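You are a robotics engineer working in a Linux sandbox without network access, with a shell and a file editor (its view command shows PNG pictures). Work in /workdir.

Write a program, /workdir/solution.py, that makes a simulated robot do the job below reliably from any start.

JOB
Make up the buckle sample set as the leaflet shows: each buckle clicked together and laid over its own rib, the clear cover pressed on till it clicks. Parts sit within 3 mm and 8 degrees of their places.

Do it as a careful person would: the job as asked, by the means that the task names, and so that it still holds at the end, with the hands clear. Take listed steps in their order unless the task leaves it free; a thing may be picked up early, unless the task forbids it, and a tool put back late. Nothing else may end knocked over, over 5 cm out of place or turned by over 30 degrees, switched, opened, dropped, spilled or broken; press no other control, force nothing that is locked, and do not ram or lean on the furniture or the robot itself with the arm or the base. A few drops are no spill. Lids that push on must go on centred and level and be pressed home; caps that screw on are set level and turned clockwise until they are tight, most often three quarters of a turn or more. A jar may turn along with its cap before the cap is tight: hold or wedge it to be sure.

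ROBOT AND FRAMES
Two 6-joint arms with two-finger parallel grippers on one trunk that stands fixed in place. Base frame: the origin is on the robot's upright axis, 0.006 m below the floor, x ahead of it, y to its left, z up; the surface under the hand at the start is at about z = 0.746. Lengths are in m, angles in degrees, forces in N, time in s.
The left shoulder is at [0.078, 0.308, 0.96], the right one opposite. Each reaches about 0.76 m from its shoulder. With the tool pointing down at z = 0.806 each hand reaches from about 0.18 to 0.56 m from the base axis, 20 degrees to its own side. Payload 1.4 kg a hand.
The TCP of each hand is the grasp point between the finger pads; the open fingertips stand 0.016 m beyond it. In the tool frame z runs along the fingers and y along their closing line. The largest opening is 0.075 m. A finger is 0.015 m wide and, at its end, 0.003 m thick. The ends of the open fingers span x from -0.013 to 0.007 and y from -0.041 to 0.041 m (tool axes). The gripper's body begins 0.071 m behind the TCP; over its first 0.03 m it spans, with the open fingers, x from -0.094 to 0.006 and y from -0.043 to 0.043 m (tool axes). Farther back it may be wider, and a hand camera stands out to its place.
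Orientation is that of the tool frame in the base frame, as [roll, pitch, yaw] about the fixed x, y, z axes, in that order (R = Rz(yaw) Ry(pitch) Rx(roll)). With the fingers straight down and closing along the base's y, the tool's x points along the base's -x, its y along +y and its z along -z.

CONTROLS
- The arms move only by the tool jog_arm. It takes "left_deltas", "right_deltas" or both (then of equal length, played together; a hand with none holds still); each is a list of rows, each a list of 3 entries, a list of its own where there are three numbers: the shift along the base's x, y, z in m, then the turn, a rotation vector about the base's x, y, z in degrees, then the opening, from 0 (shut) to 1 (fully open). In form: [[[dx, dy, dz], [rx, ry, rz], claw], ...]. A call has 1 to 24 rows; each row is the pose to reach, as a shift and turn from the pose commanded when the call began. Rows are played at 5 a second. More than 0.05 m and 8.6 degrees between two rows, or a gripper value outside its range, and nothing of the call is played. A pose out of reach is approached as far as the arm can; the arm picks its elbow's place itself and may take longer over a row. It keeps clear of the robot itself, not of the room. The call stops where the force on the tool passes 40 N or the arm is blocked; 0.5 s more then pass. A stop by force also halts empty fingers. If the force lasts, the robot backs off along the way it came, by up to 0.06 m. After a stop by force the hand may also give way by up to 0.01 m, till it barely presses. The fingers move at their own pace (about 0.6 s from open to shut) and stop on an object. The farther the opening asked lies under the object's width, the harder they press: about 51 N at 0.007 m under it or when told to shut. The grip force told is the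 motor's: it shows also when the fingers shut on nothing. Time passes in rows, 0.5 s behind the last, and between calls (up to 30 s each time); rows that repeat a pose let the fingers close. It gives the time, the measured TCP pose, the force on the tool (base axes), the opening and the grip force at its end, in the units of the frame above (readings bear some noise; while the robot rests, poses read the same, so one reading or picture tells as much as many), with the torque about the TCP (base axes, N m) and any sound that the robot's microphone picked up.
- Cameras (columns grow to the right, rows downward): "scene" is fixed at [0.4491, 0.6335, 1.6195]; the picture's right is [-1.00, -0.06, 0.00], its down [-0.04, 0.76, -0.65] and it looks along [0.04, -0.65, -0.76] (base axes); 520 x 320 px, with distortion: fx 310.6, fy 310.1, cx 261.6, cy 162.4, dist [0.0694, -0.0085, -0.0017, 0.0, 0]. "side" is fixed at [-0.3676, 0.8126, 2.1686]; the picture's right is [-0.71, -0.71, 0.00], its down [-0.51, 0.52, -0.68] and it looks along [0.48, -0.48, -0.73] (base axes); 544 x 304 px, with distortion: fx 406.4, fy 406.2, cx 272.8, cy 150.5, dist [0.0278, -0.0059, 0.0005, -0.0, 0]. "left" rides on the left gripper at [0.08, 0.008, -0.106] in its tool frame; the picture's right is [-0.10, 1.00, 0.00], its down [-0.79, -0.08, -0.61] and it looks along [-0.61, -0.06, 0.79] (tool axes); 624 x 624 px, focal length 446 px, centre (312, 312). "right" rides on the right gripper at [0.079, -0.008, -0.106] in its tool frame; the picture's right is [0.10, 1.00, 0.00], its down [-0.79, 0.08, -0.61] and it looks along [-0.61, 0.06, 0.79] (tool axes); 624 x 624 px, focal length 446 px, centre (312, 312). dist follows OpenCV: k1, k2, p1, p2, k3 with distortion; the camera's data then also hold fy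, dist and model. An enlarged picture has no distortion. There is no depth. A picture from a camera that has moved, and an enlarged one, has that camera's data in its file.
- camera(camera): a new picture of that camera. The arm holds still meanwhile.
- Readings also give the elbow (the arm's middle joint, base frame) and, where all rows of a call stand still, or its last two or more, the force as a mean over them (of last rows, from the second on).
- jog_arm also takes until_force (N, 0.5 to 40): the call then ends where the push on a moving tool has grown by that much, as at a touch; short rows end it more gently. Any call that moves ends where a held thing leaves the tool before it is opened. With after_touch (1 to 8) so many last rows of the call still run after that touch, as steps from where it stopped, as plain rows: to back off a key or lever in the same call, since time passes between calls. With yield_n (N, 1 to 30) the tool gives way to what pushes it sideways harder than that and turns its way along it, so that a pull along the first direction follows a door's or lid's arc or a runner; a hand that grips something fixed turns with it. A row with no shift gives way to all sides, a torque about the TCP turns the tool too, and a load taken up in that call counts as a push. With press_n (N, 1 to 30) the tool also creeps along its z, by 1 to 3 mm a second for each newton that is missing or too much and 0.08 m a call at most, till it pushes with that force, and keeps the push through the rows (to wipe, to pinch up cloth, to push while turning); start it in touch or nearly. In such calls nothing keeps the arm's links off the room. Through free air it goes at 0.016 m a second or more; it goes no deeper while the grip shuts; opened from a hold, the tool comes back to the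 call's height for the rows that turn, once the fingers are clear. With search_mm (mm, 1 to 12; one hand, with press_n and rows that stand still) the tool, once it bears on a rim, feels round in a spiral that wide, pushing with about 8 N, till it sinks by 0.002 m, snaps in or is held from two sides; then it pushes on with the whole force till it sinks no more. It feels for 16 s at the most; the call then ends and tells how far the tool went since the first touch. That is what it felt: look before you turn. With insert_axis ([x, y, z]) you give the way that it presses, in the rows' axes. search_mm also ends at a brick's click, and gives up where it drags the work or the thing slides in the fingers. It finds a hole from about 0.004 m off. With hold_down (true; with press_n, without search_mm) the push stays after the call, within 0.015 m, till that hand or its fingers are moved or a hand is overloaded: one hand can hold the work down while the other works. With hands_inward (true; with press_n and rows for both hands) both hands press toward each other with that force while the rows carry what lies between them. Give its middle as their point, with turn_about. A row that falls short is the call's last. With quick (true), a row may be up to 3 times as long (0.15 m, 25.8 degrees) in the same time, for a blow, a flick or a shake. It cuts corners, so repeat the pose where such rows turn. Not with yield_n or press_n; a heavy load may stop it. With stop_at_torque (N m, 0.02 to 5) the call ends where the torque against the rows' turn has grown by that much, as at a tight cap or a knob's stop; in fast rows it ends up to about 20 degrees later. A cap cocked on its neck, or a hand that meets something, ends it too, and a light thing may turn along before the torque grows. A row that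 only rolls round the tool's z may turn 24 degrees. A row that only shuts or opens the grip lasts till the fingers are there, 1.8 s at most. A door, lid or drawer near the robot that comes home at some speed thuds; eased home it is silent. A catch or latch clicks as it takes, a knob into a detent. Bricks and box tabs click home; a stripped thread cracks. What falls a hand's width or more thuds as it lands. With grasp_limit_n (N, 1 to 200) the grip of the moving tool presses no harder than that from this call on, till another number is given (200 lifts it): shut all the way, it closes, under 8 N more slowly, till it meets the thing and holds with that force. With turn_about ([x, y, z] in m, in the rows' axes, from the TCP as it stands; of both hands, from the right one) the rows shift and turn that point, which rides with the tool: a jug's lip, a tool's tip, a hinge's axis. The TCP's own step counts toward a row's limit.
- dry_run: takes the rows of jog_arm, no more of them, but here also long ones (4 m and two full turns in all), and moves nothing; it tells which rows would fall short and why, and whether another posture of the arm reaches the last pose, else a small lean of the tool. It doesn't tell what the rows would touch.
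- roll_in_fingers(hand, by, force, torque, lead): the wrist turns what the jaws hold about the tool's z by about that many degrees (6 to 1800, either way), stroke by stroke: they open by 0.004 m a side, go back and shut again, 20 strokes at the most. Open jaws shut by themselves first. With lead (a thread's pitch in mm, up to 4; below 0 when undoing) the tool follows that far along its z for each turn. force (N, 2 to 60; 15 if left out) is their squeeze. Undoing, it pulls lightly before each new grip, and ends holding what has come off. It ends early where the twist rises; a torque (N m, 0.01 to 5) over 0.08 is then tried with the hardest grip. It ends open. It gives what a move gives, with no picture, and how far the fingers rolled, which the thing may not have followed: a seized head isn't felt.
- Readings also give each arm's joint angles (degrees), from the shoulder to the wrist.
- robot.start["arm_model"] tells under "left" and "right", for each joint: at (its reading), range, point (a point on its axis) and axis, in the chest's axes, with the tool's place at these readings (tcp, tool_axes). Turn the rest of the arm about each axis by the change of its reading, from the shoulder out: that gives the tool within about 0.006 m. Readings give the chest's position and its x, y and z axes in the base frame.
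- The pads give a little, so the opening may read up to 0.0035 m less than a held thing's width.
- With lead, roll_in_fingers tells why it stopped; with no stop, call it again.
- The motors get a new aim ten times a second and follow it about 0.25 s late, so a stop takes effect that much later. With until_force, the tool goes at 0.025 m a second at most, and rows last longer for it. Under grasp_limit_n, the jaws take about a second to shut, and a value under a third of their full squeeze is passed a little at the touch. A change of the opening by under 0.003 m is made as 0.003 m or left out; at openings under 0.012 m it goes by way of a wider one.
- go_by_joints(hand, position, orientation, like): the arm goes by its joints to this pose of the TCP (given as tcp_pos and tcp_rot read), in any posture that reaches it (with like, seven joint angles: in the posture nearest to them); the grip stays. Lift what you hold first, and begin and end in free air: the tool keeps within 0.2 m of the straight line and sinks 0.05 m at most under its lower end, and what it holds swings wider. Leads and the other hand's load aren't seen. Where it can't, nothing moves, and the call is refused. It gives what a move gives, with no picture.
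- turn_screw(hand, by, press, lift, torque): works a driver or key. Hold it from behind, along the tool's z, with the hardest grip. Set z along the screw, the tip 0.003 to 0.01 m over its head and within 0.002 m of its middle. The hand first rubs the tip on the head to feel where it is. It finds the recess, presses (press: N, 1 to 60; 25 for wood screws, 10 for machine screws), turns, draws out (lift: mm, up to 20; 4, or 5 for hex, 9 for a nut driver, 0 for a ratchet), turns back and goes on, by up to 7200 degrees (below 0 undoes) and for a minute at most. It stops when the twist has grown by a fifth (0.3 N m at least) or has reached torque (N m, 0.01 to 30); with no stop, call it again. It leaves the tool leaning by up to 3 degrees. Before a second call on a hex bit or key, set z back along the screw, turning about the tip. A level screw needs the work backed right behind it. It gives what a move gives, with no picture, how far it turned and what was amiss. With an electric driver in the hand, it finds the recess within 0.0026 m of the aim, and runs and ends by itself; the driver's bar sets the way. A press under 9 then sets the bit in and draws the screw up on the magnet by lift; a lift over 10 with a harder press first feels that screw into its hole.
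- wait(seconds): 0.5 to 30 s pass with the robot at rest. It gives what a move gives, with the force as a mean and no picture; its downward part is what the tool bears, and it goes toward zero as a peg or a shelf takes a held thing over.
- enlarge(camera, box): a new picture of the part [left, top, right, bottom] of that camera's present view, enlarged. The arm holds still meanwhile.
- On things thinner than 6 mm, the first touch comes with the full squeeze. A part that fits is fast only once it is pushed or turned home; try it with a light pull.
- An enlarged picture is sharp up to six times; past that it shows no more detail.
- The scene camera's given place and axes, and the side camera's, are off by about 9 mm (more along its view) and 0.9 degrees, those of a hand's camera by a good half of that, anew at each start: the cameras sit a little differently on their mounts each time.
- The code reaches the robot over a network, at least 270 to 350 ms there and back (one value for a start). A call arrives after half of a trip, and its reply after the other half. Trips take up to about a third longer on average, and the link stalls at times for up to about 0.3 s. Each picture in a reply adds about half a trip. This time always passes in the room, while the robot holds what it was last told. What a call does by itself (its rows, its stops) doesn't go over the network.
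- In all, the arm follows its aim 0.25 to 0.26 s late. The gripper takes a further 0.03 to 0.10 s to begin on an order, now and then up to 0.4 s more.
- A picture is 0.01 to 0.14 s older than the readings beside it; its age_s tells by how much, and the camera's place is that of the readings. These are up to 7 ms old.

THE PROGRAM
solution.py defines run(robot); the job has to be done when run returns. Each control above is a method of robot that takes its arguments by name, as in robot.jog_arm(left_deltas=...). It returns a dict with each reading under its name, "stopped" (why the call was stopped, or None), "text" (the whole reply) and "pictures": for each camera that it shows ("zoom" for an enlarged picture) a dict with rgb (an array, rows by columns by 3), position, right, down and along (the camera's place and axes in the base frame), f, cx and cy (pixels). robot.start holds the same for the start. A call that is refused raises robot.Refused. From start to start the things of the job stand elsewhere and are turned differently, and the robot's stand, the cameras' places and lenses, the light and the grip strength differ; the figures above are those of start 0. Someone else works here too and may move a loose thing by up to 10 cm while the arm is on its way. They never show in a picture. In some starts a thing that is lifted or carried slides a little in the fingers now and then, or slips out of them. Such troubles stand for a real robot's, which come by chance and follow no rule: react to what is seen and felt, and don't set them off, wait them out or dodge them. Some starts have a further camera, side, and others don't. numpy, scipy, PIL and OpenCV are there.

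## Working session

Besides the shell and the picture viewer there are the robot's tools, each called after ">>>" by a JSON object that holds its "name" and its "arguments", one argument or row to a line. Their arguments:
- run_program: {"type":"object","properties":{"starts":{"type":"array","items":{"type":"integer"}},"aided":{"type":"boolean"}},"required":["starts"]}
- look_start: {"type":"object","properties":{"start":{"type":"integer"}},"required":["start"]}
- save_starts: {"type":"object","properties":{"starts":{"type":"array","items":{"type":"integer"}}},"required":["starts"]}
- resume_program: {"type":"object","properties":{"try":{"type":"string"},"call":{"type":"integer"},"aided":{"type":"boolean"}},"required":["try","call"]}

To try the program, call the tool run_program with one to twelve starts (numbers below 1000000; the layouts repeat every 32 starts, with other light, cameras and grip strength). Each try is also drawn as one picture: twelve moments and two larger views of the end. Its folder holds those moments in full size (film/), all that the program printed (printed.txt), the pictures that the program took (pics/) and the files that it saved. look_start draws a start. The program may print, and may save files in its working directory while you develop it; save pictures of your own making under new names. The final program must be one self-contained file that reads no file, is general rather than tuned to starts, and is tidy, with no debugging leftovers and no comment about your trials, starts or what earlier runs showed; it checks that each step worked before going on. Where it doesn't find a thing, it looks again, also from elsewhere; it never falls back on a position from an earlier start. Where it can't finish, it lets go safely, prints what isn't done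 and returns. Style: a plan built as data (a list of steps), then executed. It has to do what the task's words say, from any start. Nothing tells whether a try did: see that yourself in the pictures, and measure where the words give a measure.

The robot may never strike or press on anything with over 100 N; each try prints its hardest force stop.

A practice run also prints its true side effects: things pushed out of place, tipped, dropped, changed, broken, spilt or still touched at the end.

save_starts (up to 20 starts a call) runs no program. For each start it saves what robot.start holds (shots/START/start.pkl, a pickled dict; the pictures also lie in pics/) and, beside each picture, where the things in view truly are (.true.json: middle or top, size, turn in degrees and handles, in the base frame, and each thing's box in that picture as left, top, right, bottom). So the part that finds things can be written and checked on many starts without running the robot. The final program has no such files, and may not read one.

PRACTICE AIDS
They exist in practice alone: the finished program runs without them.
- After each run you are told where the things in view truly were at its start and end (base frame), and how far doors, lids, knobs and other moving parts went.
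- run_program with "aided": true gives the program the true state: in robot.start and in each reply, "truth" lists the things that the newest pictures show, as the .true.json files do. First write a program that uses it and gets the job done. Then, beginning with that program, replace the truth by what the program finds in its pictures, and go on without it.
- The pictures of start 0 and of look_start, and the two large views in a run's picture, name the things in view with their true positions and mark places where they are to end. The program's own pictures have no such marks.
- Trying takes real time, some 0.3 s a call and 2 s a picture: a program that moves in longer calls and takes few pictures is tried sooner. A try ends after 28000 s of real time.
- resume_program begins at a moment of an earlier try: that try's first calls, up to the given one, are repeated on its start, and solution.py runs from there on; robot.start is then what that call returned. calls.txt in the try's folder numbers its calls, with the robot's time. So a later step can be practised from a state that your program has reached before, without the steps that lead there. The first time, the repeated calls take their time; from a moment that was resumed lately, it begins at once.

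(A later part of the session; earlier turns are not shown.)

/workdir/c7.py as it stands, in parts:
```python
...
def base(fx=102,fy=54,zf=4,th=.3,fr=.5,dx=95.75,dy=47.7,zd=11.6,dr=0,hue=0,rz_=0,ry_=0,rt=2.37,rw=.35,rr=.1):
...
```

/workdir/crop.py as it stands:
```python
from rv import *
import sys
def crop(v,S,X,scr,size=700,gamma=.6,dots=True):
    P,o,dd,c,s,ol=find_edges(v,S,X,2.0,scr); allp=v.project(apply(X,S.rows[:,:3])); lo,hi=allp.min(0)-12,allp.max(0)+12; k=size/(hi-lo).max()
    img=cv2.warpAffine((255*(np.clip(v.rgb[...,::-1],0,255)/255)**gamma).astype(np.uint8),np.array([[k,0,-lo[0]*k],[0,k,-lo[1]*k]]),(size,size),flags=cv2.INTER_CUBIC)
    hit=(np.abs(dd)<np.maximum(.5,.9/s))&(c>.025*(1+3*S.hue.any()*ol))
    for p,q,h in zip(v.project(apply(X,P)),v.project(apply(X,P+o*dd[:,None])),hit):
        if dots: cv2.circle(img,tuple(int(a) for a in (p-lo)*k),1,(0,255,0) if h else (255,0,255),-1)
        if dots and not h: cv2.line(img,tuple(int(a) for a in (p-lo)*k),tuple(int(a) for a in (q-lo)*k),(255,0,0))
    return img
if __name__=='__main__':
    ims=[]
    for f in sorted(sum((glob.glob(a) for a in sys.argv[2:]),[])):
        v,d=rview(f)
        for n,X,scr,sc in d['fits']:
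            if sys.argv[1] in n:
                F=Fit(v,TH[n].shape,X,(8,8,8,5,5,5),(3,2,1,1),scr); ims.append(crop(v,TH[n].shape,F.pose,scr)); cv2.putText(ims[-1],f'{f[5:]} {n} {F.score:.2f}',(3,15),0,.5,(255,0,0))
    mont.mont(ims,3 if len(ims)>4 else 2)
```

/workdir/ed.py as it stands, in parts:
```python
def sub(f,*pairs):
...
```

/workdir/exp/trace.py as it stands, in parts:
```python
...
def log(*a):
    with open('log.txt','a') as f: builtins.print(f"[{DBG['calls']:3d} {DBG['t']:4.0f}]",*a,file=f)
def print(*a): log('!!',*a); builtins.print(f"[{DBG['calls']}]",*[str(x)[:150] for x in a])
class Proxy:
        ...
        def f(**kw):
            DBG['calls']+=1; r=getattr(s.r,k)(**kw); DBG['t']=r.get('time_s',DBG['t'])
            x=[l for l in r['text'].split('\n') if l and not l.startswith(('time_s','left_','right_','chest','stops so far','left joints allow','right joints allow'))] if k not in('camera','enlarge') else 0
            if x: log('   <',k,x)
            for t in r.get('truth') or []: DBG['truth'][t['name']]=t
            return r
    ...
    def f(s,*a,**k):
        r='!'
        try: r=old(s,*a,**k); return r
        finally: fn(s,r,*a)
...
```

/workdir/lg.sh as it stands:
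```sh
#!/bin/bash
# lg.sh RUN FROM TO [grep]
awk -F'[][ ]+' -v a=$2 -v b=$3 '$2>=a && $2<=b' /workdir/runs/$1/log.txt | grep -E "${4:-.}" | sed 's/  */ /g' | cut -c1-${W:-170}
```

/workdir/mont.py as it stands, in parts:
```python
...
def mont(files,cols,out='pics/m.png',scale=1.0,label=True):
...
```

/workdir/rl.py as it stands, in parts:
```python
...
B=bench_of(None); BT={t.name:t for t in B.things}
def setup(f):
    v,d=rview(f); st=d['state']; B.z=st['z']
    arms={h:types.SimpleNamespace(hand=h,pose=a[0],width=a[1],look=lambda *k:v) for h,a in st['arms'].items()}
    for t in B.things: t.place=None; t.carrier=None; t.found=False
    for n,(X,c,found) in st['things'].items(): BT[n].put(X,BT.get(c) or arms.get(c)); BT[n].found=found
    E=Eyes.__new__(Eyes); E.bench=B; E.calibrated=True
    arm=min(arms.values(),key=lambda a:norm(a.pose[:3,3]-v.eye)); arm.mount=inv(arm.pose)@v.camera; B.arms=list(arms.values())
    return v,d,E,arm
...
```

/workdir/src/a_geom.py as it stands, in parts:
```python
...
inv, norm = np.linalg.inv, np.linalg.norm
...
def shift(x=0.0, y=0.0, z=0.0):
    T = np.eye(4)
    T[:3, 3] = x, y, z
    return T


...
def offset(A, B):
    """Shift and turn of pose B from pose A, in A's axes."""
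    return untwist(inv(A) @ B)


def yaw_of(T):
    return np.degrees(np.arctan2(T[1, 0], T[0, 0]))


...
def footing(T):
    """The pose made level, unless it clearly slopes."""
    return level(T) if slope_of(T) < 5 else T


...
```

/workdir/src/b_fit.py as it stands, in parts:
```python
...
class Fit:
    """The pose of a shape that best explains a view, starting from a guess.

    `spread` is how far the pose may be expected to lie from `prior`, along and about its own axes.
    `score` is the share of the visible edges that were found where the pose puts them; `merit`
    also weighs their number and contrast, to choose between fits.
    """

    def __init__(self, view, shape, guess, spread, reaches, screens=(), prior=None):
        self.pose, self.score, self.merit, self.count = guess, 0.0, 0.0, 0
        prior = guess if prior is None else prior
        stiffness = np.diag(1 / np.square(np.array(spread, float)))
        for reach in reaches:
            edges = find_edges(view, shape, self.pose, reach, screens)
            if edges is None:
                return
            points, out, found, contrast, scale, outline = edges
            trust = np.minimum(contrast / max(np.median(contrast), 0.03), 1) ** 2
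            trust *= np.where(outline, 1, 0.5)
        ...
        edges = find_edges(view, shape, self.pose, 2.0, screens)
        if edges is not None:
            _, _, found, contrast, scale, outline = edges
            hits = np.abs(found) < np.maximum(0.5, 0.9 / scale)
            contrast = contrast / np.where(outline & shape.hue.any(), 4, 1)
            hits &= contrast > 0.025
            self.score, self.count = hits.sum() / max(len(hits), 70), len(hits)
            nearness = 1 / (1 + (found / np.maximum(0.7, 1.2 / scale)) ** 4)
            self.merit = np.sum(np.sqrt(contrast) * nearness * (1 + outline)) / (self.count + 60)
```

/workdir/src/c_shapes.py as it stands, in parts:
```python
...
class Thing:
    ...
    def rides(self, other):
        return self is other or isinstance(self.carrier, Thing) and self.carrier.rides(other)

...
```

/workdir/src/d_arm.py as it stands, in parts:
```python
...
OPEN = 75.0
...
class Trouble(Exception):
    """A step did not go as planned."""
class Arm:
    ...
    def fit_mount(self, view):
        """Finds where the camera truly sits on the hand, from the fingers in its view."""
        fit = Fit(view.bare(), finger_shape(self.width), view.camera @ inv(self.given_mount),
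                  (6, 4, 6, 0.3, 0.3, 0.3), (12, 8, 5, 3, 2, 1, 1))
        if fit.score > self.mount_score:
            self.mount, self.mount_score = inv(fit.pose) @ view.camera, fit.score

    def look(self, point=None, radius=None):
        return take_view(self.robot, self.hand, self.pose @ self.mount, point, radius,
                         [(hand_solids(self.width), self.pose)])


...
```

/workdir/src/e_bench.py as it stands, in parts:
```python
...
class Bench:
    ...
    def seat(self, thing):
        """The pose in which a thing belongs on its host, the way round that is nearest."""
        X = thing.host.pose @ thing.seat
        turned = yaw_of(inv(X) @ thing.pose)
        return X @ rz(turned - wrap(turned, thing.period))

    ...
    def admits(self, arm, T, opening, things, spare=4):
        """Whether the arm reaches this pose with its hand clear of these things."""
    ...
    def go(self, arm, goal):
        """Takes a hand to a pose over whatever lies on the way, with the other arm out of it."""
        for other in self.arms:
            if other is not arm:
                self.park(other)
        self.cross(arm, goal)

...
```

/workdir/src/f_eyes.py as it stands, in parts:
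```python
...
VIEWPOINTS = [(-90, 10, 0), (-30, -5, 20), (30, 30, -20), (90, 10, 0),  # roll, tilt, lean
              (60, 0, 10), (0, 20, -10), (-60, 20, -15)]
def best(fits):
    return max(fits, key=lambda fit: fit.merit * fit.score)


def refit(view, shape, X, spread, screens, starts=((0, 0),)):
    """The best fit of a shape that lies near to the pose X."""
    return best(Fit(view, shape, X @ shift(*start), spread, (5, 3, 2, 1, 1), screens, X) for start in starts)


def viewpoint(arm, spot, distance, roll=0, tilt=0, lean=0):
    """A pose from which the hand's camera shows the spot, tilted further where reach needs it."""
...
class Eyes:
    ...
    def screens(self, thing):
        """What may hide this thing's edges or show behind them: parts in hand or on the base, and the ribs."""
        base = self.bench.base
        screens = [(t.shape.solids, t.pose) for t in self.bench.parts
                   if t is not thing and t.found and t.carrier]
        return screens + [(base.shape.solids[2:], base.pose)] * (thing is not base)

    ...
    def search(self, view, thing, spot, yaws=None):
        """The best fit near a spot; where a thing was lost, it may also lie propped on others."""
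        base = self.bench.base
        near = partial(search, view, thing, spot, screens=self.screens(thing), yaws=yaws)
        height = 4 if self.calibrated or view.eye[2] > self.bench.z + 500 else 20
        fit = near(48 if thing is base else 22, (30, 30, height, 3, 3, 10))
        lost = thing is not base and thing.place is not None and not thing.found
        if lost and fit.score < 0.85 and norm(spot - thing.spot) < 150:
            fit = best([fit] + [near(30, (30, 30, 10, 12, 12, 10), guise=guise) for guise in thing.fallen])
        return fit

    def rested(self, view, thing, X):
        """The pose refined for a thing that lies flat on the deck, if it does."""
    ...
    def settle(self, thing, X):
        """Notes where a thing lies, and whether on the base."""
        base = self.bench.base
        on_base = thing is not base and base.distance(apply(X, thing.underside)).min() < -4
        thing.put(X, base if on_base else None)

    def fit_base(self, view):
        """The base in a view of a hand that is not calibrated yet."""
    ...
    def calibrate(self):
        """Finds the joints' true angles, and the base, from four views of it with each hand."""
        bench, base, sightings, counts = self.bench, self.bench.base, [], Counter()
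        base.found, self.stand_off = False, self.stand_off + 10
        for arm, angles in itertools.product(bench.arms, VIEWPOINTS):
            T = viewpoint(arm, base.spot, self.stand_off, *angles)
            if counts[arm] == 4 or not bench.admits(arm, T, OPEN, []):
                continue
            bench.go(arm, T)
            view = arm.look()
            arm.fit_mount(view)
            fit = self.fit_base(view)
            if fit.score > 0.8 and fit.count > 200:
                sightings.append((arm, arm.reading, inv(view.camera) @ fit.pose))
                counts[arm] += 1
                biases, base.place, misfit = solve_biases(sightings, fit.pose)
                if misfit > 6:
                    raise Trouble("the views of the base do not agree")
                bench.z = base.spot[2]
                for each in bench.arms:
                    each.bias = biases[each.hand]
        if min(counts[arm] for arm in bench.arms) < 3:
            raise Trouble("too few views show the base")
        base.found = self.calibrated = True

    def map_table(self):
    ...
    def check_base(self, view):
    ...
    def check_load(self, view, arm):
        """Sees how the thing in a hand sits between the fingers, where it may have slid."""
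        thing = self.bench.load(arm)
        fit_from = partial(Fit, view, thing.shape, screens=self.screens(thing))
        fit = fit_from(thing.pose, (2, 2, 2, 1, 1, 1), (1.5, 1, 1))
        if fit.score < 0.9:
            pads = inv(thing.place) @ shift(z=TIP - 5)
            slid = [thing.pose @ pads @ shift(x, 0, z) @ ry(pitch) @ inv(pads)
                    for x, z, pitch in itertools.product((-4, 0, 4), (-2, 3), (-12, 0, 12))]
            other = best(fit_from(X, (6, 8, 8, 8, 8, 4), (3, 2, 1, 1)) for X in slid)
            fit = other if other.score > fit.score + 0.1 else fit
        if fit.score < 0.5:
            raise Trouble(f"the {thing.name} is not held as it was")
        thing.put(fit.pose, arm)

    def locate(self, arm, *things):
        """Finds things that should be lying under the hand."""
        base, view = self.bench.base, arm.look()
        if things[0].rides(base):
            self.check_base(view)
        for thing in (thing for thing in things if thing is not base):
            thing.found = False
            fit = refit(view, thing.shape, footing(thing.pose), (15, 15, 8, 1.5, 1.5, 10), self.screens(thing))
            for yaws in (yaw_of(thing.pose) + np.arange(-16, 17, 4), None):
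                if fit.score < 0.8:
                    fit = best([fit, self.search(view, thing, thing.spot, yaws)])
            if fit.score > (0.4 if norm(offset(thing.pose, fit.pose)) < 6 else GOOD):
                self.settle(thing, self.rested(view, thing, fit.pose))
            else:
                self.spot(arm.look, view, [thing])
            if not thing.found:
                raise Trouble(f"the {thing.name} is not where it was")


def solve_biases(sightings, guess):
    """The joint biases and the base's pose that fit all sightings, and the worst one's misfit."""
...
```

```bash
cd /workdir && cat > t34.py <<'E'
# locate: expected fit against the searched alternatives
from rl import *
import os
from multiprocessing import Pool
def ev(f): return f.merit*(f.count+60)
def one(a):
    run_,n,names=a; out=[]
    try: v,d,E,arm=setup(f'runs/{run_}/v{n}.pkl')
    except Exception as e: return None
    if v.f>500:
        try: n=f'{int(n)-1:03d}'; v,d,E,arm=setup(f'runs/{run_}/v{n}.pkl'); names=[f[0] for f in d['fits'] if f[0] not in('base','?')]
        except Exception: return None
        if v.f>500: return None
    things=[BT[k] for k in names]
    if not things or any(t.place is None for t in things): return None
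    try:
        if things[0].rides(B.base): E.check_base(v)
    except Trouble: return None
    for thing in things:
        thing.found=False
        fit0=fit=refit(v, thing.shape, footing(thing.pose), (15, 15, 8, 1.5, 1.5, 10), E.screens(thing))
        for yaws in (yaw_of(thing.pose) + np.arange(-16, 17, 4), None):
            if fit.score < 0.8: fit = best([fit, E.search(v, thing, thing.spot, yaws)])
        if fit0.score<0.8: out.append(f'{run_} {n} {thing.name:14s} {"B" if thing.carrier else "-"} {fit0.score:.2f}/{fit0.count} d{norm(offset(thing.pose,fit0.pose)):.0f} -> {fit.score:.2f}/{fit.count} ev {ev(fit)/max(ev(fit0),1):.2f} {offset(fit0.pose,fit.pose).round(0)}')
        E.settle(thing,E.rested(v,thing,fit.pose))
    return '\n'.join(out)
if __name__=='__main__':
    jobs=[]
    for pat in sys.argv[1:]:
        for r in sorted(glob.glob('runs/'+pat)):
            if not os.path.exists(r+'/log.txt'): continue
            for l in open(r+'/log.txt'):
                m=re.search(r'locate . v(\d+) (.*)',l)
                if m: jobs.append((r[5:],m[1],[n for n in re.findall(r'([a-z][a-z ]+):\d',m[2]) if n!='base']))
    with Pool(os.cpu_count()) as p:
        for r in p.imap(one,jobs,8):
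            if r: print(r,flush=True)
E
time OMP_NUM_THREADS=1 python3 t34.py '044*' '042*' '040*' '039*' > /tmp/t34.txt; wc -l /tmp/t34.txt; sed 's/  */ /g' /tmp/t34.txt | head -130
```

```text
197 /tmp/t34.txt
044_start58 065 green housing - 0.28/132 d3 -> 1.00/111 ev 2.58 [17. 0. -0. -0. 1. 1.]
044_start58 074 black housing - 0.43/176 d17 -> 0.88/212 ev 1.99 [-9. 4. 16. -1. 1. -0.]
044_start58 101 green tongue - 0.44/278 d4 -> 0.73/281 ev 1.90 [ 0. -5. -0. 0. -1. 1.]
044_start58 102 green tongue - 0.11/269 d6 -> 0.85/265 ev 5.11 [19. 6. -4. -0. 0. 4.]
044_start58 117 black tongue - 0.52/266 d7 -> 0.88/269 ev 1.69 [-1. -9. 1. -1. 0. -0.]
044_start58 118 black tongue - 0.62/237 d9 -> 0.95/268 ev 1.59 [ 0. 2. -0. -1. 0. -1.]
044_start58 121 black tongue - 0.56/255 d7 -> 0.98/261 ev 1.74 [ 0. -5. 0. -0. -1. 0.]
044_start58 128 black tongue B 0.47/175 d4 -> 0.75/129 ev 1.02 [ 2. -7. 14. 0. -7. -4.]
044_start58 129 black tongue B 0.39/191 d2 -> 0.57/169 ev 1.28 [-3. 1. 3. 21. 14. 3.]
044_start68 058 black housing - 0.23/166 d6 -> 0.90/146 ev 4.38 [-3. -8. 0. -0. 2. 1.]
044_start68 094 black tongue B 0.78/274 d1 -> 0.78/274 ev 1.00 [-0. 0. 0. -0. 0. 0.]
044_start68 098 cover - 0.35/243 d16 -> 0.98/234 ev 3.74 [-0. 18. -0. 0. -0. 0.]
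044_start69 026 red housing - 0.17/124 d5 -> 0.90/124 ev 3.70 [ -4. -10. -2. -4. 1. 4.]
044_start69 033 green housing - 0.07/139 d5 -> 1.00/120 ev 5.51 [ -0. -14. -5. -1. 1. 4.]
044_start69 041 black housing - 0.05/148 d4 -> 1.00/119 ev 7.66 [ -8. -12. -8. -1. 1. -0.]
044_start69 050 red tongue - 0.47/208 d7 -> 0.96/196 ev 2.06 [-4. 0. 0. 0. -1. -2.]
044_start69 067 green tongue B 0.79/222 d1 -> 0.80/222 ev 1.00 [-0. 0. -0. 0. 0. -0.]
044_start69 070 black tongue - 0.33/274 d4 -> 0.98/260 ev 2.90 [-6. 9. -4. -0. -0. 0.]
044_start69 077 black tongue B 0.75/266 d1 -> 0.75/266 ev 1.00 [-0. 0. -0. 0. 0. -0.]
044_start70 024 red housing - 0.79/110 d5 -> 1.00/124 ev 1.26 [ 0. -0. 1. -2. -0. 0.]
044_start70 041 black housing - 0.26/136 d6 -> 1.00/136 ev 3.62 [-11. -5. 5. -0. 0. 0.]
044_start70 069 black tongue - 0.31/315 d5 -> 0.93/316 ev 2.73 [ 4. 0. 1. 1. 1. -1.]
044_start70 070 black tongue - 0.13/313 d7 -> 0.92/316 ev 5.29 [ 2. 9. 3. 0. 0. -0.]
044_start70 090 black tongue B 0.76/266 d2 -> 0.77/265 ev 1.01 [-0. 0. -0. 1. 0. -0.]
044_start70 091 black housing B 0.62/123 d2 -> 0.77/105 ev 1.00 [ 8. -3. 9. 6. -14. -4.]
044_start70 092 black housing B 0.04/134 d3 -> 0.81/77 ev 3.44 [-12. -9. 8. -5. 14. 1.]
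044_start70 093 black housing B 0.57/87 d2 -> 0.83/72 ev 1.22 [-1. 6. -6. 17. 10. 4.]
044_start70 094 black housing B 0.59/81 d6 -> 0.71/83 ev 1.21 [ 0. -2. 5. -3. -20. -10.]
044_start70 095 black housing B 0.54/84 d4 -> 0.81/77 ev 1.29 [ -2. 2. 6. -15. 9. 7.]
044_start71 026 red housing - 0.26/136 d4 -> 0.99/136 ev 2.91 [-9. 1. -2. -0. 1. 4.]
044_start71 033 green housing - 0.10/147 d6 -> 1.00/135 ev 7.74 [-7. -7. -1. -1. 0. 6.]
044_start71 041 black housing - 0.12/146 d4 -> 0.99/137 ev 5.40 [ -6. -12. 1. -1. 1. 0.]
044_start71 059 green tongue - 0.31/217 d5 -> 1.00/205 ev 2.72 [-13. 0. -0. 0. 1. 3.]
044_start71 073 black tongue - 0.32/269 d3 -> 0.99/265 ev 2.42 [ 0. 12. -1. -1. -0. -0.]
044_start71 080 black tongue B 0.76/255 d1 -> 0.76/255 ev 1.00 [-0. -0. -0. 0. 0. -0.]
044_start71 084 cover - 0.12/255 d8 -> 0.92/256 ev 6.10 [ 7. 6. -6. -0. -1. -2.]
044_start72 083 black tongue B 0.77/252 d1 -> 0.78/252 ev 1.00 [-0. 0. -0. 0. 0. -0.]
044_start73 042 green housing - 0.78/125 d3 -> 0.97/125 ev 1.32 [-0. -0. 1. -1. 1. 0.]
044_start73 094 black tongue B 0.78/253 d1 -> 0.78/253 ev 1.00 [-0. 0. -0. 0. 0. -0.]
044_start73 095 black housing B 0.80/122 d1 -> 0.81/118 ev 0.97 [ 0. -0. 1. -0. -1. -0.]
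044_start73 098 cover - 0.79/233 d2 -> 0.99/152 ev 0.86 [ 0. 0. 0. 1. -0. 0.]
044_start74 041 black housing - 0.47/163 d5 -> 0.99/172 ev 2.13 [-0. 4. 0. -0. 0. 0.]
044_start74 048 red tongue - 0.38/209 d6 -> 1.00/207 ev 2.33 [ 0. -8. -0. -0. -0. 0.]
044_start74 068 black tongue - 0.21/244 d10 -> 1.00/261 ev 4.68 [ 3. -18. 0. -0. -0. 0.]
044_start74 077 black tongue B 0.76/259 d1 -> 0.76/258 ev 1.00 [ 0. 0. 0. -0. -0. 0.]
044_start74 078 black tongue B 0.79/183 d2 -> 0.79/183 ev 1.00 [ 0. 0. 0. 0. -0. -0.]
044_start74 081 cover - 0.51/230 d4 -> 0.99/152 ev 1.49 [-8. -0. 0. -1. 0. -0.]
044_start75 055 green tongue - 0.12/203 d16 -> 1.00/218 ev 5.29 [ 10. -10. 7. 0. -0. -6.]
044_start75 067 black tongue - 0.32/239 d2 -> 1.00/261 ev 3.28 [13. 0. -0. -0. -0. -0.]
044_start75 076 black tongue B 0.77/259 d1 -> 0.77/259 ev 1.00 [ 0. 0. 0. 0. -0. -0.]
044_start75 080 cover - 0.45/227 d10 -> 1.00/152 ev 1.84 [-1. -2. 4. -1. -0. -9.]
044_start76 055 red tongue - 0.39/207 d2 -> 0.98/207 ev 2.28 [ 0. -8. -0. -0. -1. -0.]
044_start76 065 green tongue - 0.39/238 d3 -> 0.91/238 ev 1.96 [ 0. -6. -1. 0. -1. -0.]
044_start76 072 green tongue B 0.79/216 d1 -> 0.79/216 ev 1.00 [-0. 0. -0. 0. 0. -0.]
044_start76 075 black tongue - 0.51/281 d6 -> 0.97/280 ev 1.62 [ 0. -5. -0. -0. -1. -0.]
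044_start76 082 black tongue B 0.75/267 d1 -> 0.75/267 ev 1.00 [-0. 0. 0. -0. 0. 0.]
044_start76 086 cover - 0.75/233 d5 -> 0.98/152 ev 0.88 [-0. 0. 0. 0. 0. -1.]
042_start58 065 green housing - 0.28/132 d3 -> 1.00/110 ev 2.43 [16. -0. 0. -0. 1. 0.]
042_start58 075 black housing - 0.45/174 d16 -> 0.89/210 ev 1.99 [-9. 4. 16. -1. 1. -0.]
042_start58 077 black housing - 0.52/151 d2 -> 1.00/167 ev 2.20 [-0. 4. 0. -0. 0. -0.]
042_start59 052 black housing - 0.54/155 d3 -> 0.99/157 ev 1.77 [ 4. 1. -1. 0. -0. -0.]
042_start59 091 black housing B 0.65/127 d2 -> 0.91/74 ev 0.76 [ 3. -0. 4. -11. 15. 6.]
042_start59 092 black housing B 0.66/83 d3 -> 0.93/73 ev 1.13 [ -1. -1. -1. 11. -14. -7.]
042_start60 031 red housing - 0.25/134 d5 -> 0.96/135 ev 3.15 [-0. -5. 0. -0. 1. 0.]
042_start60 044 black housing - 0.35/169 d11 -> 0.99/170 ev 3.17 [ 0. -9. 1. -1. 0. 1.]
042_start60 052 red tongue - 0.48/199 d4 -> 0.95/200 ev 1.82 [ 0. -5. -0. 0. -0. -0.]
042_start60 081 black tongue B 0.76/287 d2 -> 0.77/287 ev 1.00 [-0. 0. -0. 0. 0. -0.]
042_start60 085 cover - 0.76/229 d4 -> 0.98/152 ev 0.88 [ 0. -1. 0. -1. -0. 0.]
042_start61 028 red housing - 0.27/128 d5 -> 0.97/137 ev 3.40 [ 4. 0. -0. -1. -0. -0.]
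042_start61 035 green housing - 0.48/139 d9 -> 1.00/143 ev 2.06 [ 3. -1. 1. -0. 0. -0.]
042_start61 041 black housing - 0.28/151 d4 -> 1.00/166 ev 3.98 [ 6. 6. -2. -1. 0. -0.]
042_start61 050 red tongue - 0.41/222 d5 -> 0.89/212 ev 2.04 [-0. -8. -1. -0. 0. 1.]
042_start61 071 black tongue - 0.41/265 d5 -> 1.00/267 ev 1.97 [ 0. -9. 0. -1. -1. -0.]
042_start61 078 black tongue B 0.75/278 d1 -> 0.76/278 ev 1.00 [-0. 0. -0. 0. 0. -0.]
042_start61 082 cover - 0.53/235 d8 -> 0.94/204 ev 1.52 [-10. 0. 0. -0. -0. 0.]
042_start62 039 green housing - 0.00/153 d5 -> 0.25/140 ev 2.93 [ 0. 30. 8. -17. -20. 173.]
042_start62 041 green housing - 0.49/146 d5 -> 1.00/155 ev 1.87 [ -1. 3. -11. 20. 3. 0.]
042_start62 085 black tongue B 0.77/260 d1 -> 0.77/260 ev 1.00 [ 0. 0. 0. -0. -0. 0.]
042_start62 086 black housing B 0.63/126 d1 -> 0.85/112 ev 1.05 [ 3. -1. 4. 2. -6. -1.]
042_start62 087 black housing B 0.72/83 d6 -> 1.00/84 ev 1.24 [ 1. 0. 1. -3. 6. 3.]
042_start62 095 cover - 0.40/237 d4 -> 0.99/242 ev 3.60 [ 1. -9. 2. 1. -1. 1.]
042_start63 029 red housing - 0.00/123 d4 -> 0.46/118 ev 4.08 [-8. 32. -3. -2. 1. -6.]
042_start63 039 green housing - 0.43/148 d4 -> 0.99/157 ev 2.34 [ 0. 5. 0. -0. -0. 0.]
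042_start63 045 black housing - 0.48/167 d4 -> 0.98/174 ev 2.13 [-0. 4. 0. -0. 0. -0.]
042_start63 072 black tongue - 0.32/243 d8 -> 0.98/246 ev 2.55 [ 1. -13. 5. -1. 0. 2.]
042_start63 077 black tongue B 0.78/176 d1 -> 0.97/179 ev 1.14 [ -0. -2. -4. -16. 0. 0.]
042_start63 078 black tongue B 0.76/267 d2 -> 0.76/267 ev 1.00 [-0. -0. -0. -0. 0. 0.]
042_start63 082 cover - 0.41/232 d9 -> 0.99/152 ev 2.30 [ -1. -14. 1. -0. -1. -0.]
042_start64 055 black housing - 0.02/167 d6 -> 0.47/142 ev 7.37 [38. 2. 12. -4. 1. 5.]
042_start64 072 red tongue - 0.31/207 d6 -> 0.94/204 ev 2.43 [11. -0. -0. -1. -0. 0.]
042_start64 082 green tongue - 0.27/238 d3 -> 0.93/238 ev 4.10 [ 3. -5. -0. -0. -0. 0.]
042_start64 089 green tongue B 0.80/210 d2 -> 0.80/210 ev 1.00 [ 0. 0. 0. 0. -0. -0.]
042_start64 092 black tongue - 0.36/245 d7 -> 1.00/236 ev 2.52 [21. 0. -0. -1. -1. -2.]
042_start64 101 black tongue B 0.79/252 d2 -> 0.81/250 ev 0.98 [ 0. 0. 0. -0. -0. 0.]
042_start64 102 black tongue B 0.37/161 d5 -> 0.75/240 ev 2.77 [ -0. -15. -0. -1. 0. -0.]
042_start64 103 black tongue B 0.75/244 d2 -> 0.75/244 ev 1.00 [ 0. -0. 0. -0. 0. 0.]
042_start64 104 black tongue B 0.37/161 d5 -> 0.75/241 ev 2.79 [ -0. -16. -1. -0. 1. -0.]
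042_start64 105 black tongue B 0.74/244 d2 -> 0.75/244 ev 1.00 [-0. -0. -0. 0. 0. -0.]
042_start64 106 black tongue B 0.39/160 d5 -> 0.73/241 ev 2.78 [ -1. -16. -1. -0. 1. -0.]
042_start64 107 black tongue B 0.72/244 d2 -> 0.72/244 ev 1.00 [-0. 0. -0. 0. 0. -0.]
042_start64 108 black tongue B 0.34/160 d5 -> 0.74/241 ev 3.02 [ -1. -16. -1. 0. 2. -0.]
042_start65 067 red housing - 0.42/120 d4 -> 0.98/124 ev 2.34 [-5. 0. -1. -1. 0. 0.]
042_start65 073 green housing - 0.21/154 d7 -> 0.99/151 ev 4.26 [ -6. -10. 4. -1. 0. -0.]
042_start65 079 black housing - 0.20/146 d3 -> 1.00/150 ev 4.62 [-14. 4. 1. -1. 1. 1.]
042_start65 081 black housing - 0.06/161 d2 -> 0.37/128 ev 2.51 [ 36. -5. 11. 3. -21. -8.]
042_start65 089 red tongue - 0.32/207 d4 -> 0.95/204 ev 2.32 [ 0. 7. -0. -0. -0. -0.]
042_start65 119 black tongue B 0.75/279 d2 -> 0.76/279 ev 1.00 [-0. 0. -0. 0. 0. -0.]
042_start65 123 cover - 0.42/235 d7 -> 0.99/240 ev 2.83 [ 1. -10. 2. 1. -1. 1.]
042_start65 131 cover B 0.66/241 d6 -> 0.99/152 ev 0.97 [-1. 3. -0. 5. 1. -0.]
042_start66 036 red housing - 0.51/114 d5 -> 1.00/114 ev 2.06 [-4. 1. -1. 0. 0. 2.]
042_start66 044 green housing - 0.35/143 d3 -> 0.99/132 ev 2.85 [-0. -8. 1. -1. 0. 0.]
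042_start66 053 black housing - 0.02/179 d8 -> 1.00/179 ev 5.71 [-5. -9. 5. -1. 0. 2.]
042_start66 059 red tongue - 0.34/195 d3 -> 0.96/195 ev 2.49 [ 0. 7. 0. -0. -0. -0.]
042_start66 078 black tongue - 0.04/245 d3 -> 1.00/235 ev 8.46 [-6. 11. 0. 0. 0. -1.]
042_start66 087 black tongue B 0.78/266 d1 -> 0.78/266 ev 1.00 [ 0. 0. -0. -0. -0. 0.]
042_start66 091 cover - 0.45/232 d9 -> 1.00/237 ev 2.43 [ 1. -11. 2. -0. -1. 1.]
042_start67 027 red housing - 0.40/137 d6 -> 0.99/136 ev 2.11 [ 2. 0. 0. -0. 0. 0.]
042_start67 034 green housing - 0.47/137 d4 -> 0.99/152 ev 2.27 [-0. 5. 1. -1. 0. 0.]
042_start67 040 black housing - 0.45/141 d7 -> 1.00/143 ev 1.95 [11. -1. 1. 0. 1. 2.]
042_start67 048 red tongue - 0.34/197 d4 -> 0.98/200 ev 2.58 [ 0. -11. -0. -0. -0. -0.]
042_start67 058 green tongue - 0.37/235 d3 -> 0.97/236 ev 2.21 [ 0. -8. -0. -0. -0. -0.]
042_start67 064 green tongue B 0.78/221 d2 -> 0.79/223 ev 1.01 [-0. 0. -0. 1. 0. -0.]
042_start67 067 black tongue - 0.46/237 d11 -> 1.00/249 ev 2.84 [ 1. -22. 5. -0. 1. 2.]
042_start67 076 black tongue B 0.76/273 d2 -> 0.76/275 ev 1.01 [-0. -0. -0. 1. 0. -0.]
042_start67 077 black housing B 0.54/123 d2 -> 0.73/113 ev 1.15 [ 2. -2. 3. -1. -4. 1.]
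040_start38 050 black housing - 0.34/145 d9 -> 1.00/149 ev 2.64 [-4. 3. 1. -0. 0. -6.]
040_start38 079 green tongue B 0.78/228 d2 -> 0.81/225 ev 1.00 [ 0. 0. 0. -1. -0. 0.]
040_start38 082 black tongue - 0.30/313 d6 -> 0.94/313 ev 2.75 [ 5. 0. -0. 1. 0. -1.]
040_start38 083 black tongue - 0.08/312 d5 -> 0.92/315 ev 5.78 [ 3. 10. 1. 0. -1. -1.]
040_start38 092 black tongue B 0.75/267 d2 -> 0.77/264 ev 1.00 [-0. -0. -0. 1. 0. -0.]
real	7m34.682s
user	14m15.335s
sys	0m2.087s
```

```bash
cd /workdir && sed 's/  */ /g' /tmp/t34.txt | tail -67 | grep " B " | grep -v "ev 1.0[01] \[[- ]0. *-\?0. *-\?0." ; cat > t35.py <<'E'
from rl import *
ims=[]
for f,name in [('044_start70/v091','black housing'),('042_start59/v091','black housing'),('042_start62/v086','black housing'),('042_start67/v077','black housing'),('044_start58/v128','black tongue'),('044_start58/v126','black tongue')]:
    v,d,E,arm=setup(f'runs/{f}.pkl'); t=BT[name]; E.check_base(v)
    X=footing(t.pose)
    if '128' in f: X=X@shift(y=-10)
    fit=refit(v,t.shape,X,(15,15,8,1.5,1.5,10),E.screens(t)); print(f,fit.score,offset(B.seat(t),fit.pose))
    ims.append(crop(v,t.shape,fit.pose,E.screens(t),560))
mont.mont(ims,3)
E
python3 t35.py
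```

```text
040_start54 087 black tongue B 0.75/193 d1 -> 0.90/183 ev 1.04 [ -0. -2. -4. -16. 0. 0.]
040_start54 090 black housing B 0.61/127 d2 -> 0.75/127 ev 1.17 [ 2. -2. 4. -2. -3. 1.]
040_start55 063 red tongue B 0.32/122 d3 -> 0.95/183 ev 4.59 [ -0. -16. -0. -0. 1. -0.]
040_start55 065 red tongue B 0.38/117 d4 -> 0.95/184 ev 4.59 [ 1. -16. 1. -0. 1. -1.]
040_start55 067 red tongue B 0.31/120 d2 -> 0.96/185 ev 4.50 [ -0. -16. -0. -0. 1. -0.]
039_start44 093 black housing B 0.76/117 d1 -> 0.79/117 ev 1.02 [-0. 0. -0. 0. 0. -0.]
039_start48 077 black tongue B 0.42/125 d4 -> 0.84/199 ev 2.56 [ -0. -15. 1. 5. 0. 3.]
039_start48 079 black housing B 0.78/121 d1 -> 0.84/116 ev 1.02 [ 1. -0. 1. 0. -2. -0.]
044_start70/v091 0.6178861788617886 [ 0.74  1.93  0.04 -0.1  -0.1   0.17]
042_start59/v091 0.6456692913385826 [-0.01  1.74  0.18  0.1  -0.59 -0.09]
042_start62/v086 0.6349206349206349 [-0.13  1.58  0.15  0.18  0.02  0.06]
042_start67/v077 0.5365853658536586 [ 1.08  1.65  0.64 -0.02 -0.39  0.08]
044_start58/v128 0.5 [-2.32 13.19 -0.41  0.39  0.25 -1.62]
044_start58/v126 0.6666666666666666 [ 0.7   1.79 -0.07 -0.16  0.01  0.99]
```

View /workdir/pics/m.png

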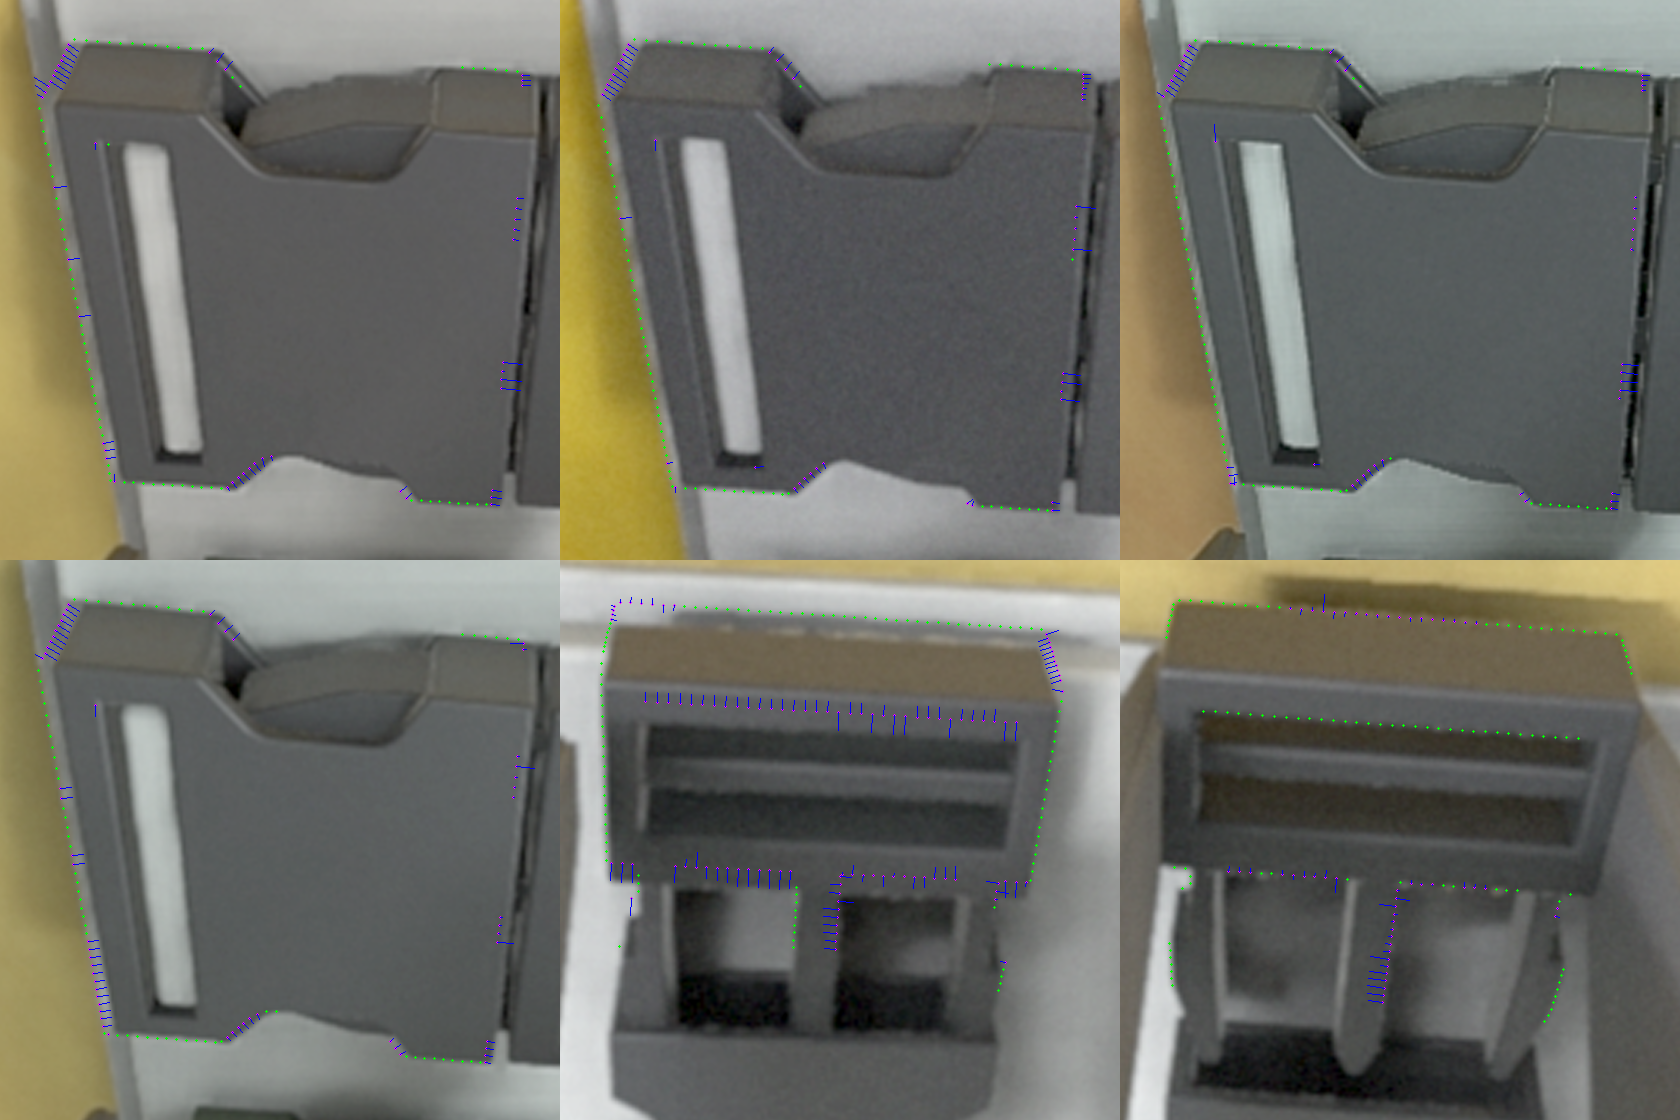

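```bash
cd /workdir && for f in runs/0{3[4-9],4}*/log.txt; do awk -v f=$f '/STEP/{s=$0} /heard/{sub(/.*STEP /,"",s); sub(/ cpu.*/,"",s); h=$0; sub(/.*heard/,"heard",h); print s " | " h}' $f; done | sed 's/red\|green\|black/X/' | sort | uniq -c; echo; grep -h '!!' runs/04[0-4]*/log.txt | sed 's/^[^!]*!! //; s/red\|green\|black/X/g; s/row [0-9]*/row/' | cut -c1-110| sort | uniq -c | sort -rn
```

```text
    139 click the X buckle shut | heard: snap']
     42 press the cover on | heard: snap']

     24 The set is made up.
      9 lay the X housing over its rib: the fingers missed the X housing
      4 line up the X tongue: there is no way to take the X tongue
      3 press the cover on: stopped in row (right hand): the held thing left the tool; the commanded pose is now the m
      3 line up the X tongue: the X tongue does not go into its seat
      3 lay the X housing over its rib: the left hand does not come to its place
      3 calibrate the arms: the views of the base do not agree
      2 line up the X tongue: the X tongue is not where it was
      2 line up the X tongue: the X tongue could not be brought within reach
      2 Not done: line up the X tongue; push the X tongue in; click the X buckle shut; check the buckles; press the co
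      2 Not done: lay the X housing over its rib; line up the X tongue; push the X tongue in; click the X buckle shut;
      1 line up the X tongue: the fingers missed the X tongue
      1 lay the X housing over its rib: there is no way to take the X housing
      1 lay the X housing over its rib: the base is not where it was
      1 lay the X housing over its rib: stopped in row (left hand): the held thing left the tool; the commanded pose i
      1 lay the X housing over its rib: stopped in row (left hand): the force on the tool passed its limit at 40 N (th
      1 Not done: push the X tongue in; click the X buckle shut; check the buckles; press the cover on
      1 Not done: line up the X tongue; push the X tongue in; click the X buckle shut; line up the X tongue; push the 
```

```bash
cd /workdir && W=200 ./lg.sh 044_start68 0 75 "STEP|!!|fit_base|biases" | sed 's/biases.*misfit/misfit/' | head -60; echo; ./lg.sh 044_start76 70 95 | grep -v search
```

```text
[ 0 0] STEP find the base cpu 0
[ 8 12] STEP calibrate the arms cpu 1
[ 11 23] fit_base v003 base:0.98/406 [389. -48. 754. -2. -1. -62.]
[ 11 23] misfit 0.1 [np.float64(0.99), np.float64(0.97)]
[ 13 30] fit_base v004 base:1.00/429 [390. -37. 750. 0. 0. -62.]
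[ 13 30] misfit 0.4 [np.float64(0.99), np.float64(0.97)
[ 15 36] fit_base v005 base:0.95/542 [393. -37. 743. 0. -1. -61.]
[ 15 36] misfit 1.0 [np.float64(0.99), np.float64(0.97
[ 17 43] fit_base v006 base:1.00/407 [392. -37. 739. 0. -1. -61.]
[ 17 43] misfit 1.5 [np.float64(1.0), np.float64(0.97)]
[ 21 58] fit_base v007 base:0.98/393 [393. -26. 753. 2. -0. -64.]
[ 21 58] misfit 1.5 [np.float64(1.0), np.fl
[ 23 64] fit_base v008 base:0.98/505 [386. -41. 738. -0. -0. -61.]
[ 23 64] misfit 1.5 [np.float64(1.0), np.floa
[ 25 71] fit_base v009 base:0.90/367 [383. -38. 747. 1. -1. -63.]
[ 25 71] misfit 7.2 [np.float64(1.0), np.flo
[ 25 71] !! calibrate the arms: the views of the base do not agree
[ 25 71] STEP let go safely cpu 12
[ 27 78] STEP find the base cpu 12
[ 31 84] STEP calibrate the arms cpu 13
[ 34 95] fit_base v012 base:0.98/438 [385. -40. 742. -0. 0. -61.]
[ 34 95] misfit 0.1 [np.float64(1.0), np.float64(1.0)]
[ 36 102] fit_base v013 base:0.99/461 [390. -37. 750. 0. 0. -62.]
[ 36 102] misfit 0.4 [np.float64(1.0), np.float64(1.0)]
[ 38 109] fit_base v014 base:0.94/556 [393. -37. 742. 0. -1. -61.]
[ 38 109] misfit 1.0 [np.float64(1.0), np.float64(1.0)]
[ 40 116] fit_base v015 base:1.00/421 [392. -37. 739. 0. -0. -61.]
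[ 40 116] misfit 1.3 [np.float64(1.0), np.float64(1.0)]
[ 44 130] fit_base v016 base:0.99/400 [393. -26. 753. 2. -0. -64.]
[ 44 130] misfit 1.3 [np.float64(1.0), np.fl
[ 46 136] fit_base v017 base:0.97/428 [388. -42. 740. -0. -0. -61.]
[ 46 136] misfit 1.4 [np.float64(1.0), np.floa
[ 48 143] fit_base v018 base:0.87/399 [384. -38. 747. 1. -1. -63.]
[ 48 143] misfit 6.4 [np.float64(1.0), np.fl
[ 48 143] !! calibrate the arms: the views of the base do not agree
[ 48 143] STEP let go safely cpu 23
[ 50 149] STEP find the base cpu 23
[ 54 156] STEP calibrate the arms cpu 24
[ 57 167] fit_base v021 base:0.98/444 [386. -40. 743. -0. 0. -61.]
[ 57 167] misfit 0.1 [np.float64(1.0), np.float64(1.0)]
[ 59 173] fit_base v022 base:0.99/384 [389. -37. 749. 0. 0. -63.]
[ 59 173] misfit 0.4 [np.float64(1.0), np.float64(1.0)]
[ 61 180] fit_base v023 base:0.94/563 [392. -37. 744. 0. -1. -62.]
[ 61 180] misfit 1.0 [np.float64(1.0), np.float64(1.0)
[ 63 187] fit_base v024 base:1.00/490 [392. -37. 740. 0. -0. -61.]
[ 63 187] misfit 1.2 [np.float64(1.0), np.float64(1.0)]
[ 67 200] fit_base v025 base:0.99/412 [393. -26. 754. 2. -0. -64.]
[ 67 200] misfit 1.2 [np.float64(1.0), np.floa
[ 69 207] fit_base v026 base:0.98/426 [386. -42. 740. -0. -0. -61.]
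[ 69 207] misfit 1.3 [np.float64(1.0), np.fl
[ 71 214] fit_base v027 base:0.77/382 [385. -38. 748. 1. 0. -62.]
[ 73 221] fit_base v028 base:0.91/446 [388. -39. 747. 1. 0. -62.]
[ 73 221] misfit 1.3 [np.float64(1.0), np.flo
[ 75 226] fit_base v029 base:0.82/514 [387. -41. 743. 0. 0. -61.]
[ 75 226] misfit 1.5 [np.float64(1.0), np.flo
[ 75 226] STEP map the table cpu 35

[ 71 179] locate r v029 base:0.82/432 [ 364.9 1. 1.8 -135.4 0.8]
[ 71 179] STEP lay the red housing over its rib cpu 26
[ 71 179] choose red housing ('left', 'yaw', 90, 'x', 0, 'tilt', 0, 58.0, None)
[ 75 194] locate l v030 red housing:0.95/127 [468.4 122.8 -3.3 -48.9 0.4]
[ 77 201] land [-0.31 2.04 -2.17] [-0.31 0.47 -0.13] F [1.2 0.2 1.4]
[ 78 203] grip 33.3
[ 79 203] take width 33.3 34
[ 82 211] watch v032 base:0.13/187 seat[-2.7 3.76 21.2 1.35 0.07 0.37] B [ 364.9 1. 1.8 -135.4 0.8]
[ 82 211] !! lay the red housing over its rib: the base is not where it was
[ 82 211] STEP let go safely cpu 27
[ 83 214] grip 33.3
[ 88 227] STEP find the base cpu 27
[ 92 234] spot v034 missing []
[ 92 234] base [ 327.7 43.3 -1.3 -133.4 0.5]
[ 92 234] STEP draw the base near cpu 28
[ 92 234] choose base ('left', 'yaw', 90, 'x', -9, 'tilt', 0, 55.3, None)
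[ 94 243] locate l v035 base:0.98/380 [ 330.8 46.5 -0.5 -135.3 0.2]
```

```bash
cd /workdir && cp -r src old/src_0840 && cat ed.py && cat > /tmp/e1.py <<'E'
from ed import sub
sub('src/b_fit.py',
'''    `score` is the share of the visible edges that were found where the pose puts them; `merit`
    also weighs their number and contrast, to choose between fits.
''','''    `score` is the share of the visible edges that were found where the pose puts them; `merit`
    also weighs their contrast, to choose between fits; `evidence` grows with their number too.
''',
'''        self.pose, self.score, self.merit, self.count = guess, 0.0, 0.0, 0
''','''        self.pose, self.score, self.merit, self.evidence, self.count = guess, 0.0, 0.0, 0.0, 0
''',
'''            self.merit = np.sum(np.sqrt(contrast) * nearness * (1 + outline)) / (self.count + 60)
''','''            total = np.sum(np.sqrt(contrast) * nearness * (1 + outline))
            self.merit, self.evidence = total / (self.count + 60), total / (len(shape.rows) + 60)

    def unless(self, other):
        """This fit, unless the other is better; the farther off that lies, the more it has to explain."""
        leap = min(norm(offset(self.pose, other.pose)), 10)
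        better = other.score > self.score and other.evidence > self.evidence * (1 + 0.03 * leap)
        return other if better else self
''')
sub('src/f_eyes.py',
'''            other = best(fit_from(X, (6, 8, 8, 8, 8, 4), (3, 2, 1, 1)) for X in slid)
            fit = other if other.score > fit.score + 0.1 else fit
''','''            fit = fit.unless(best(fit_from(X, (6, 8, 8, 8, 8, 4), (3, 2, 1, 1)) for X in slid))
''',
'''                    fit = best([fit, self.search(view, thing, thing.spot, yaws)])
''','''                    fit = fit.unless(self.search(view, thing, thing.spot, yaws))
''',
'''            fit = best([fit] + [near(30, (30, 30, 10, 12, 12, 10), guise=guise) for guise in thing.fallen])
''','''            fit = fit.unless(best(near(30, (30, 30, 10, 12, 12, 10), guise=guise) for guise in thing.fallen))
''',
('''        bench, base, sightings, counts = self.bench, self.bench.base, [], Counter()''','''        if min(counts[arm] for arm in bench.arms) < 3:'''),
'''        bench, base, sightings, counts = self.bench, self.bench.base, [], Counter()
        base.found, self.stand_off = False, self.stand_off + 10
        for arm, angles in itertools.product(bench.arms, VIEWPOINTS):
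            T = viewpoint(arm, base.spot, self.stand_off, *angles)
            if counts[arm] == 4 or not bench.admits(arm, T, OPEN, []):
                continue
            bench.go(arm, T)
            view = arm.look()
            arm.fit_mount(view)
            fit = self.fit_base(view)
            if fit.score < 0.8 or fit.count < 200:
                continue
            sighting = arm, arm.reading, inv(view.camera) @ fit.pose
            biases, X, misfit = solve_biases(sightings + [sighting], fit.pose)
            counts[arm if misfit < 5 else "odd"] += 1
            if misfit < 5:
                sightings.append(sighting)
                base.place, bench.z = X, X[2, 3]
                for each in bench.arms:
                    each.bias = biases[each.hand]
            elif misfit > 15 or counts["odd"] > 1:
                raise Trouble("the views of the base do not agree")
''')
E
python3 /tmp/e1.py 2>&1 || PYTHONPATH=. python3 /tmp/e1.py; grep -n "counts\[arm\] for arm" -B3 -A3 src/f_eyes.py; grep -h misfit runs/0{3[7-9],4}*/log.txt | sed 's/.*misfit //; s/ .*//' | sort -n | tail -32 | tr '\n' ' '
```

```text
def sub(f,*pairs):
    f='/workdir/'+f; s=open(f).read()
    for a,b in zip(pairs[::2],pairs[1::2]):
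        if isinstance(a,tuple):
            i=s.index(a[0]); j=s.index(a[1],i+1) if a[1] else len(s); s=s[:i]+b+s[j:]
        else:
            assert s.count(a)==1,(f,a,s.count(a)); s=s.replace(a,b)
    open(f,'w').write(s)
156-                    each.bias = biases[each.hand]
157-            elif misfit > 15 or counts["odd"] > 1:
158-                raise Trouble("the views of the base do not agree")
159:        if min(counts[arm] for arm in bench.arms) < 3:
160-            raise Trouble("too few views show the base")
161-        base.found = self.calibrated = True
162-
2.3 2.3 2.3 2.3 2.3 2.3 2.3 2.3 2.4 2.4 2.4 2.4 2.4 2.5 2.5 2.6 2.6 2.6 2.7 2.7 2.7 2.7 2.8 3.0 3.0 5.5 6.4 7.2 21.2 30.6 31.9 37.4 
```

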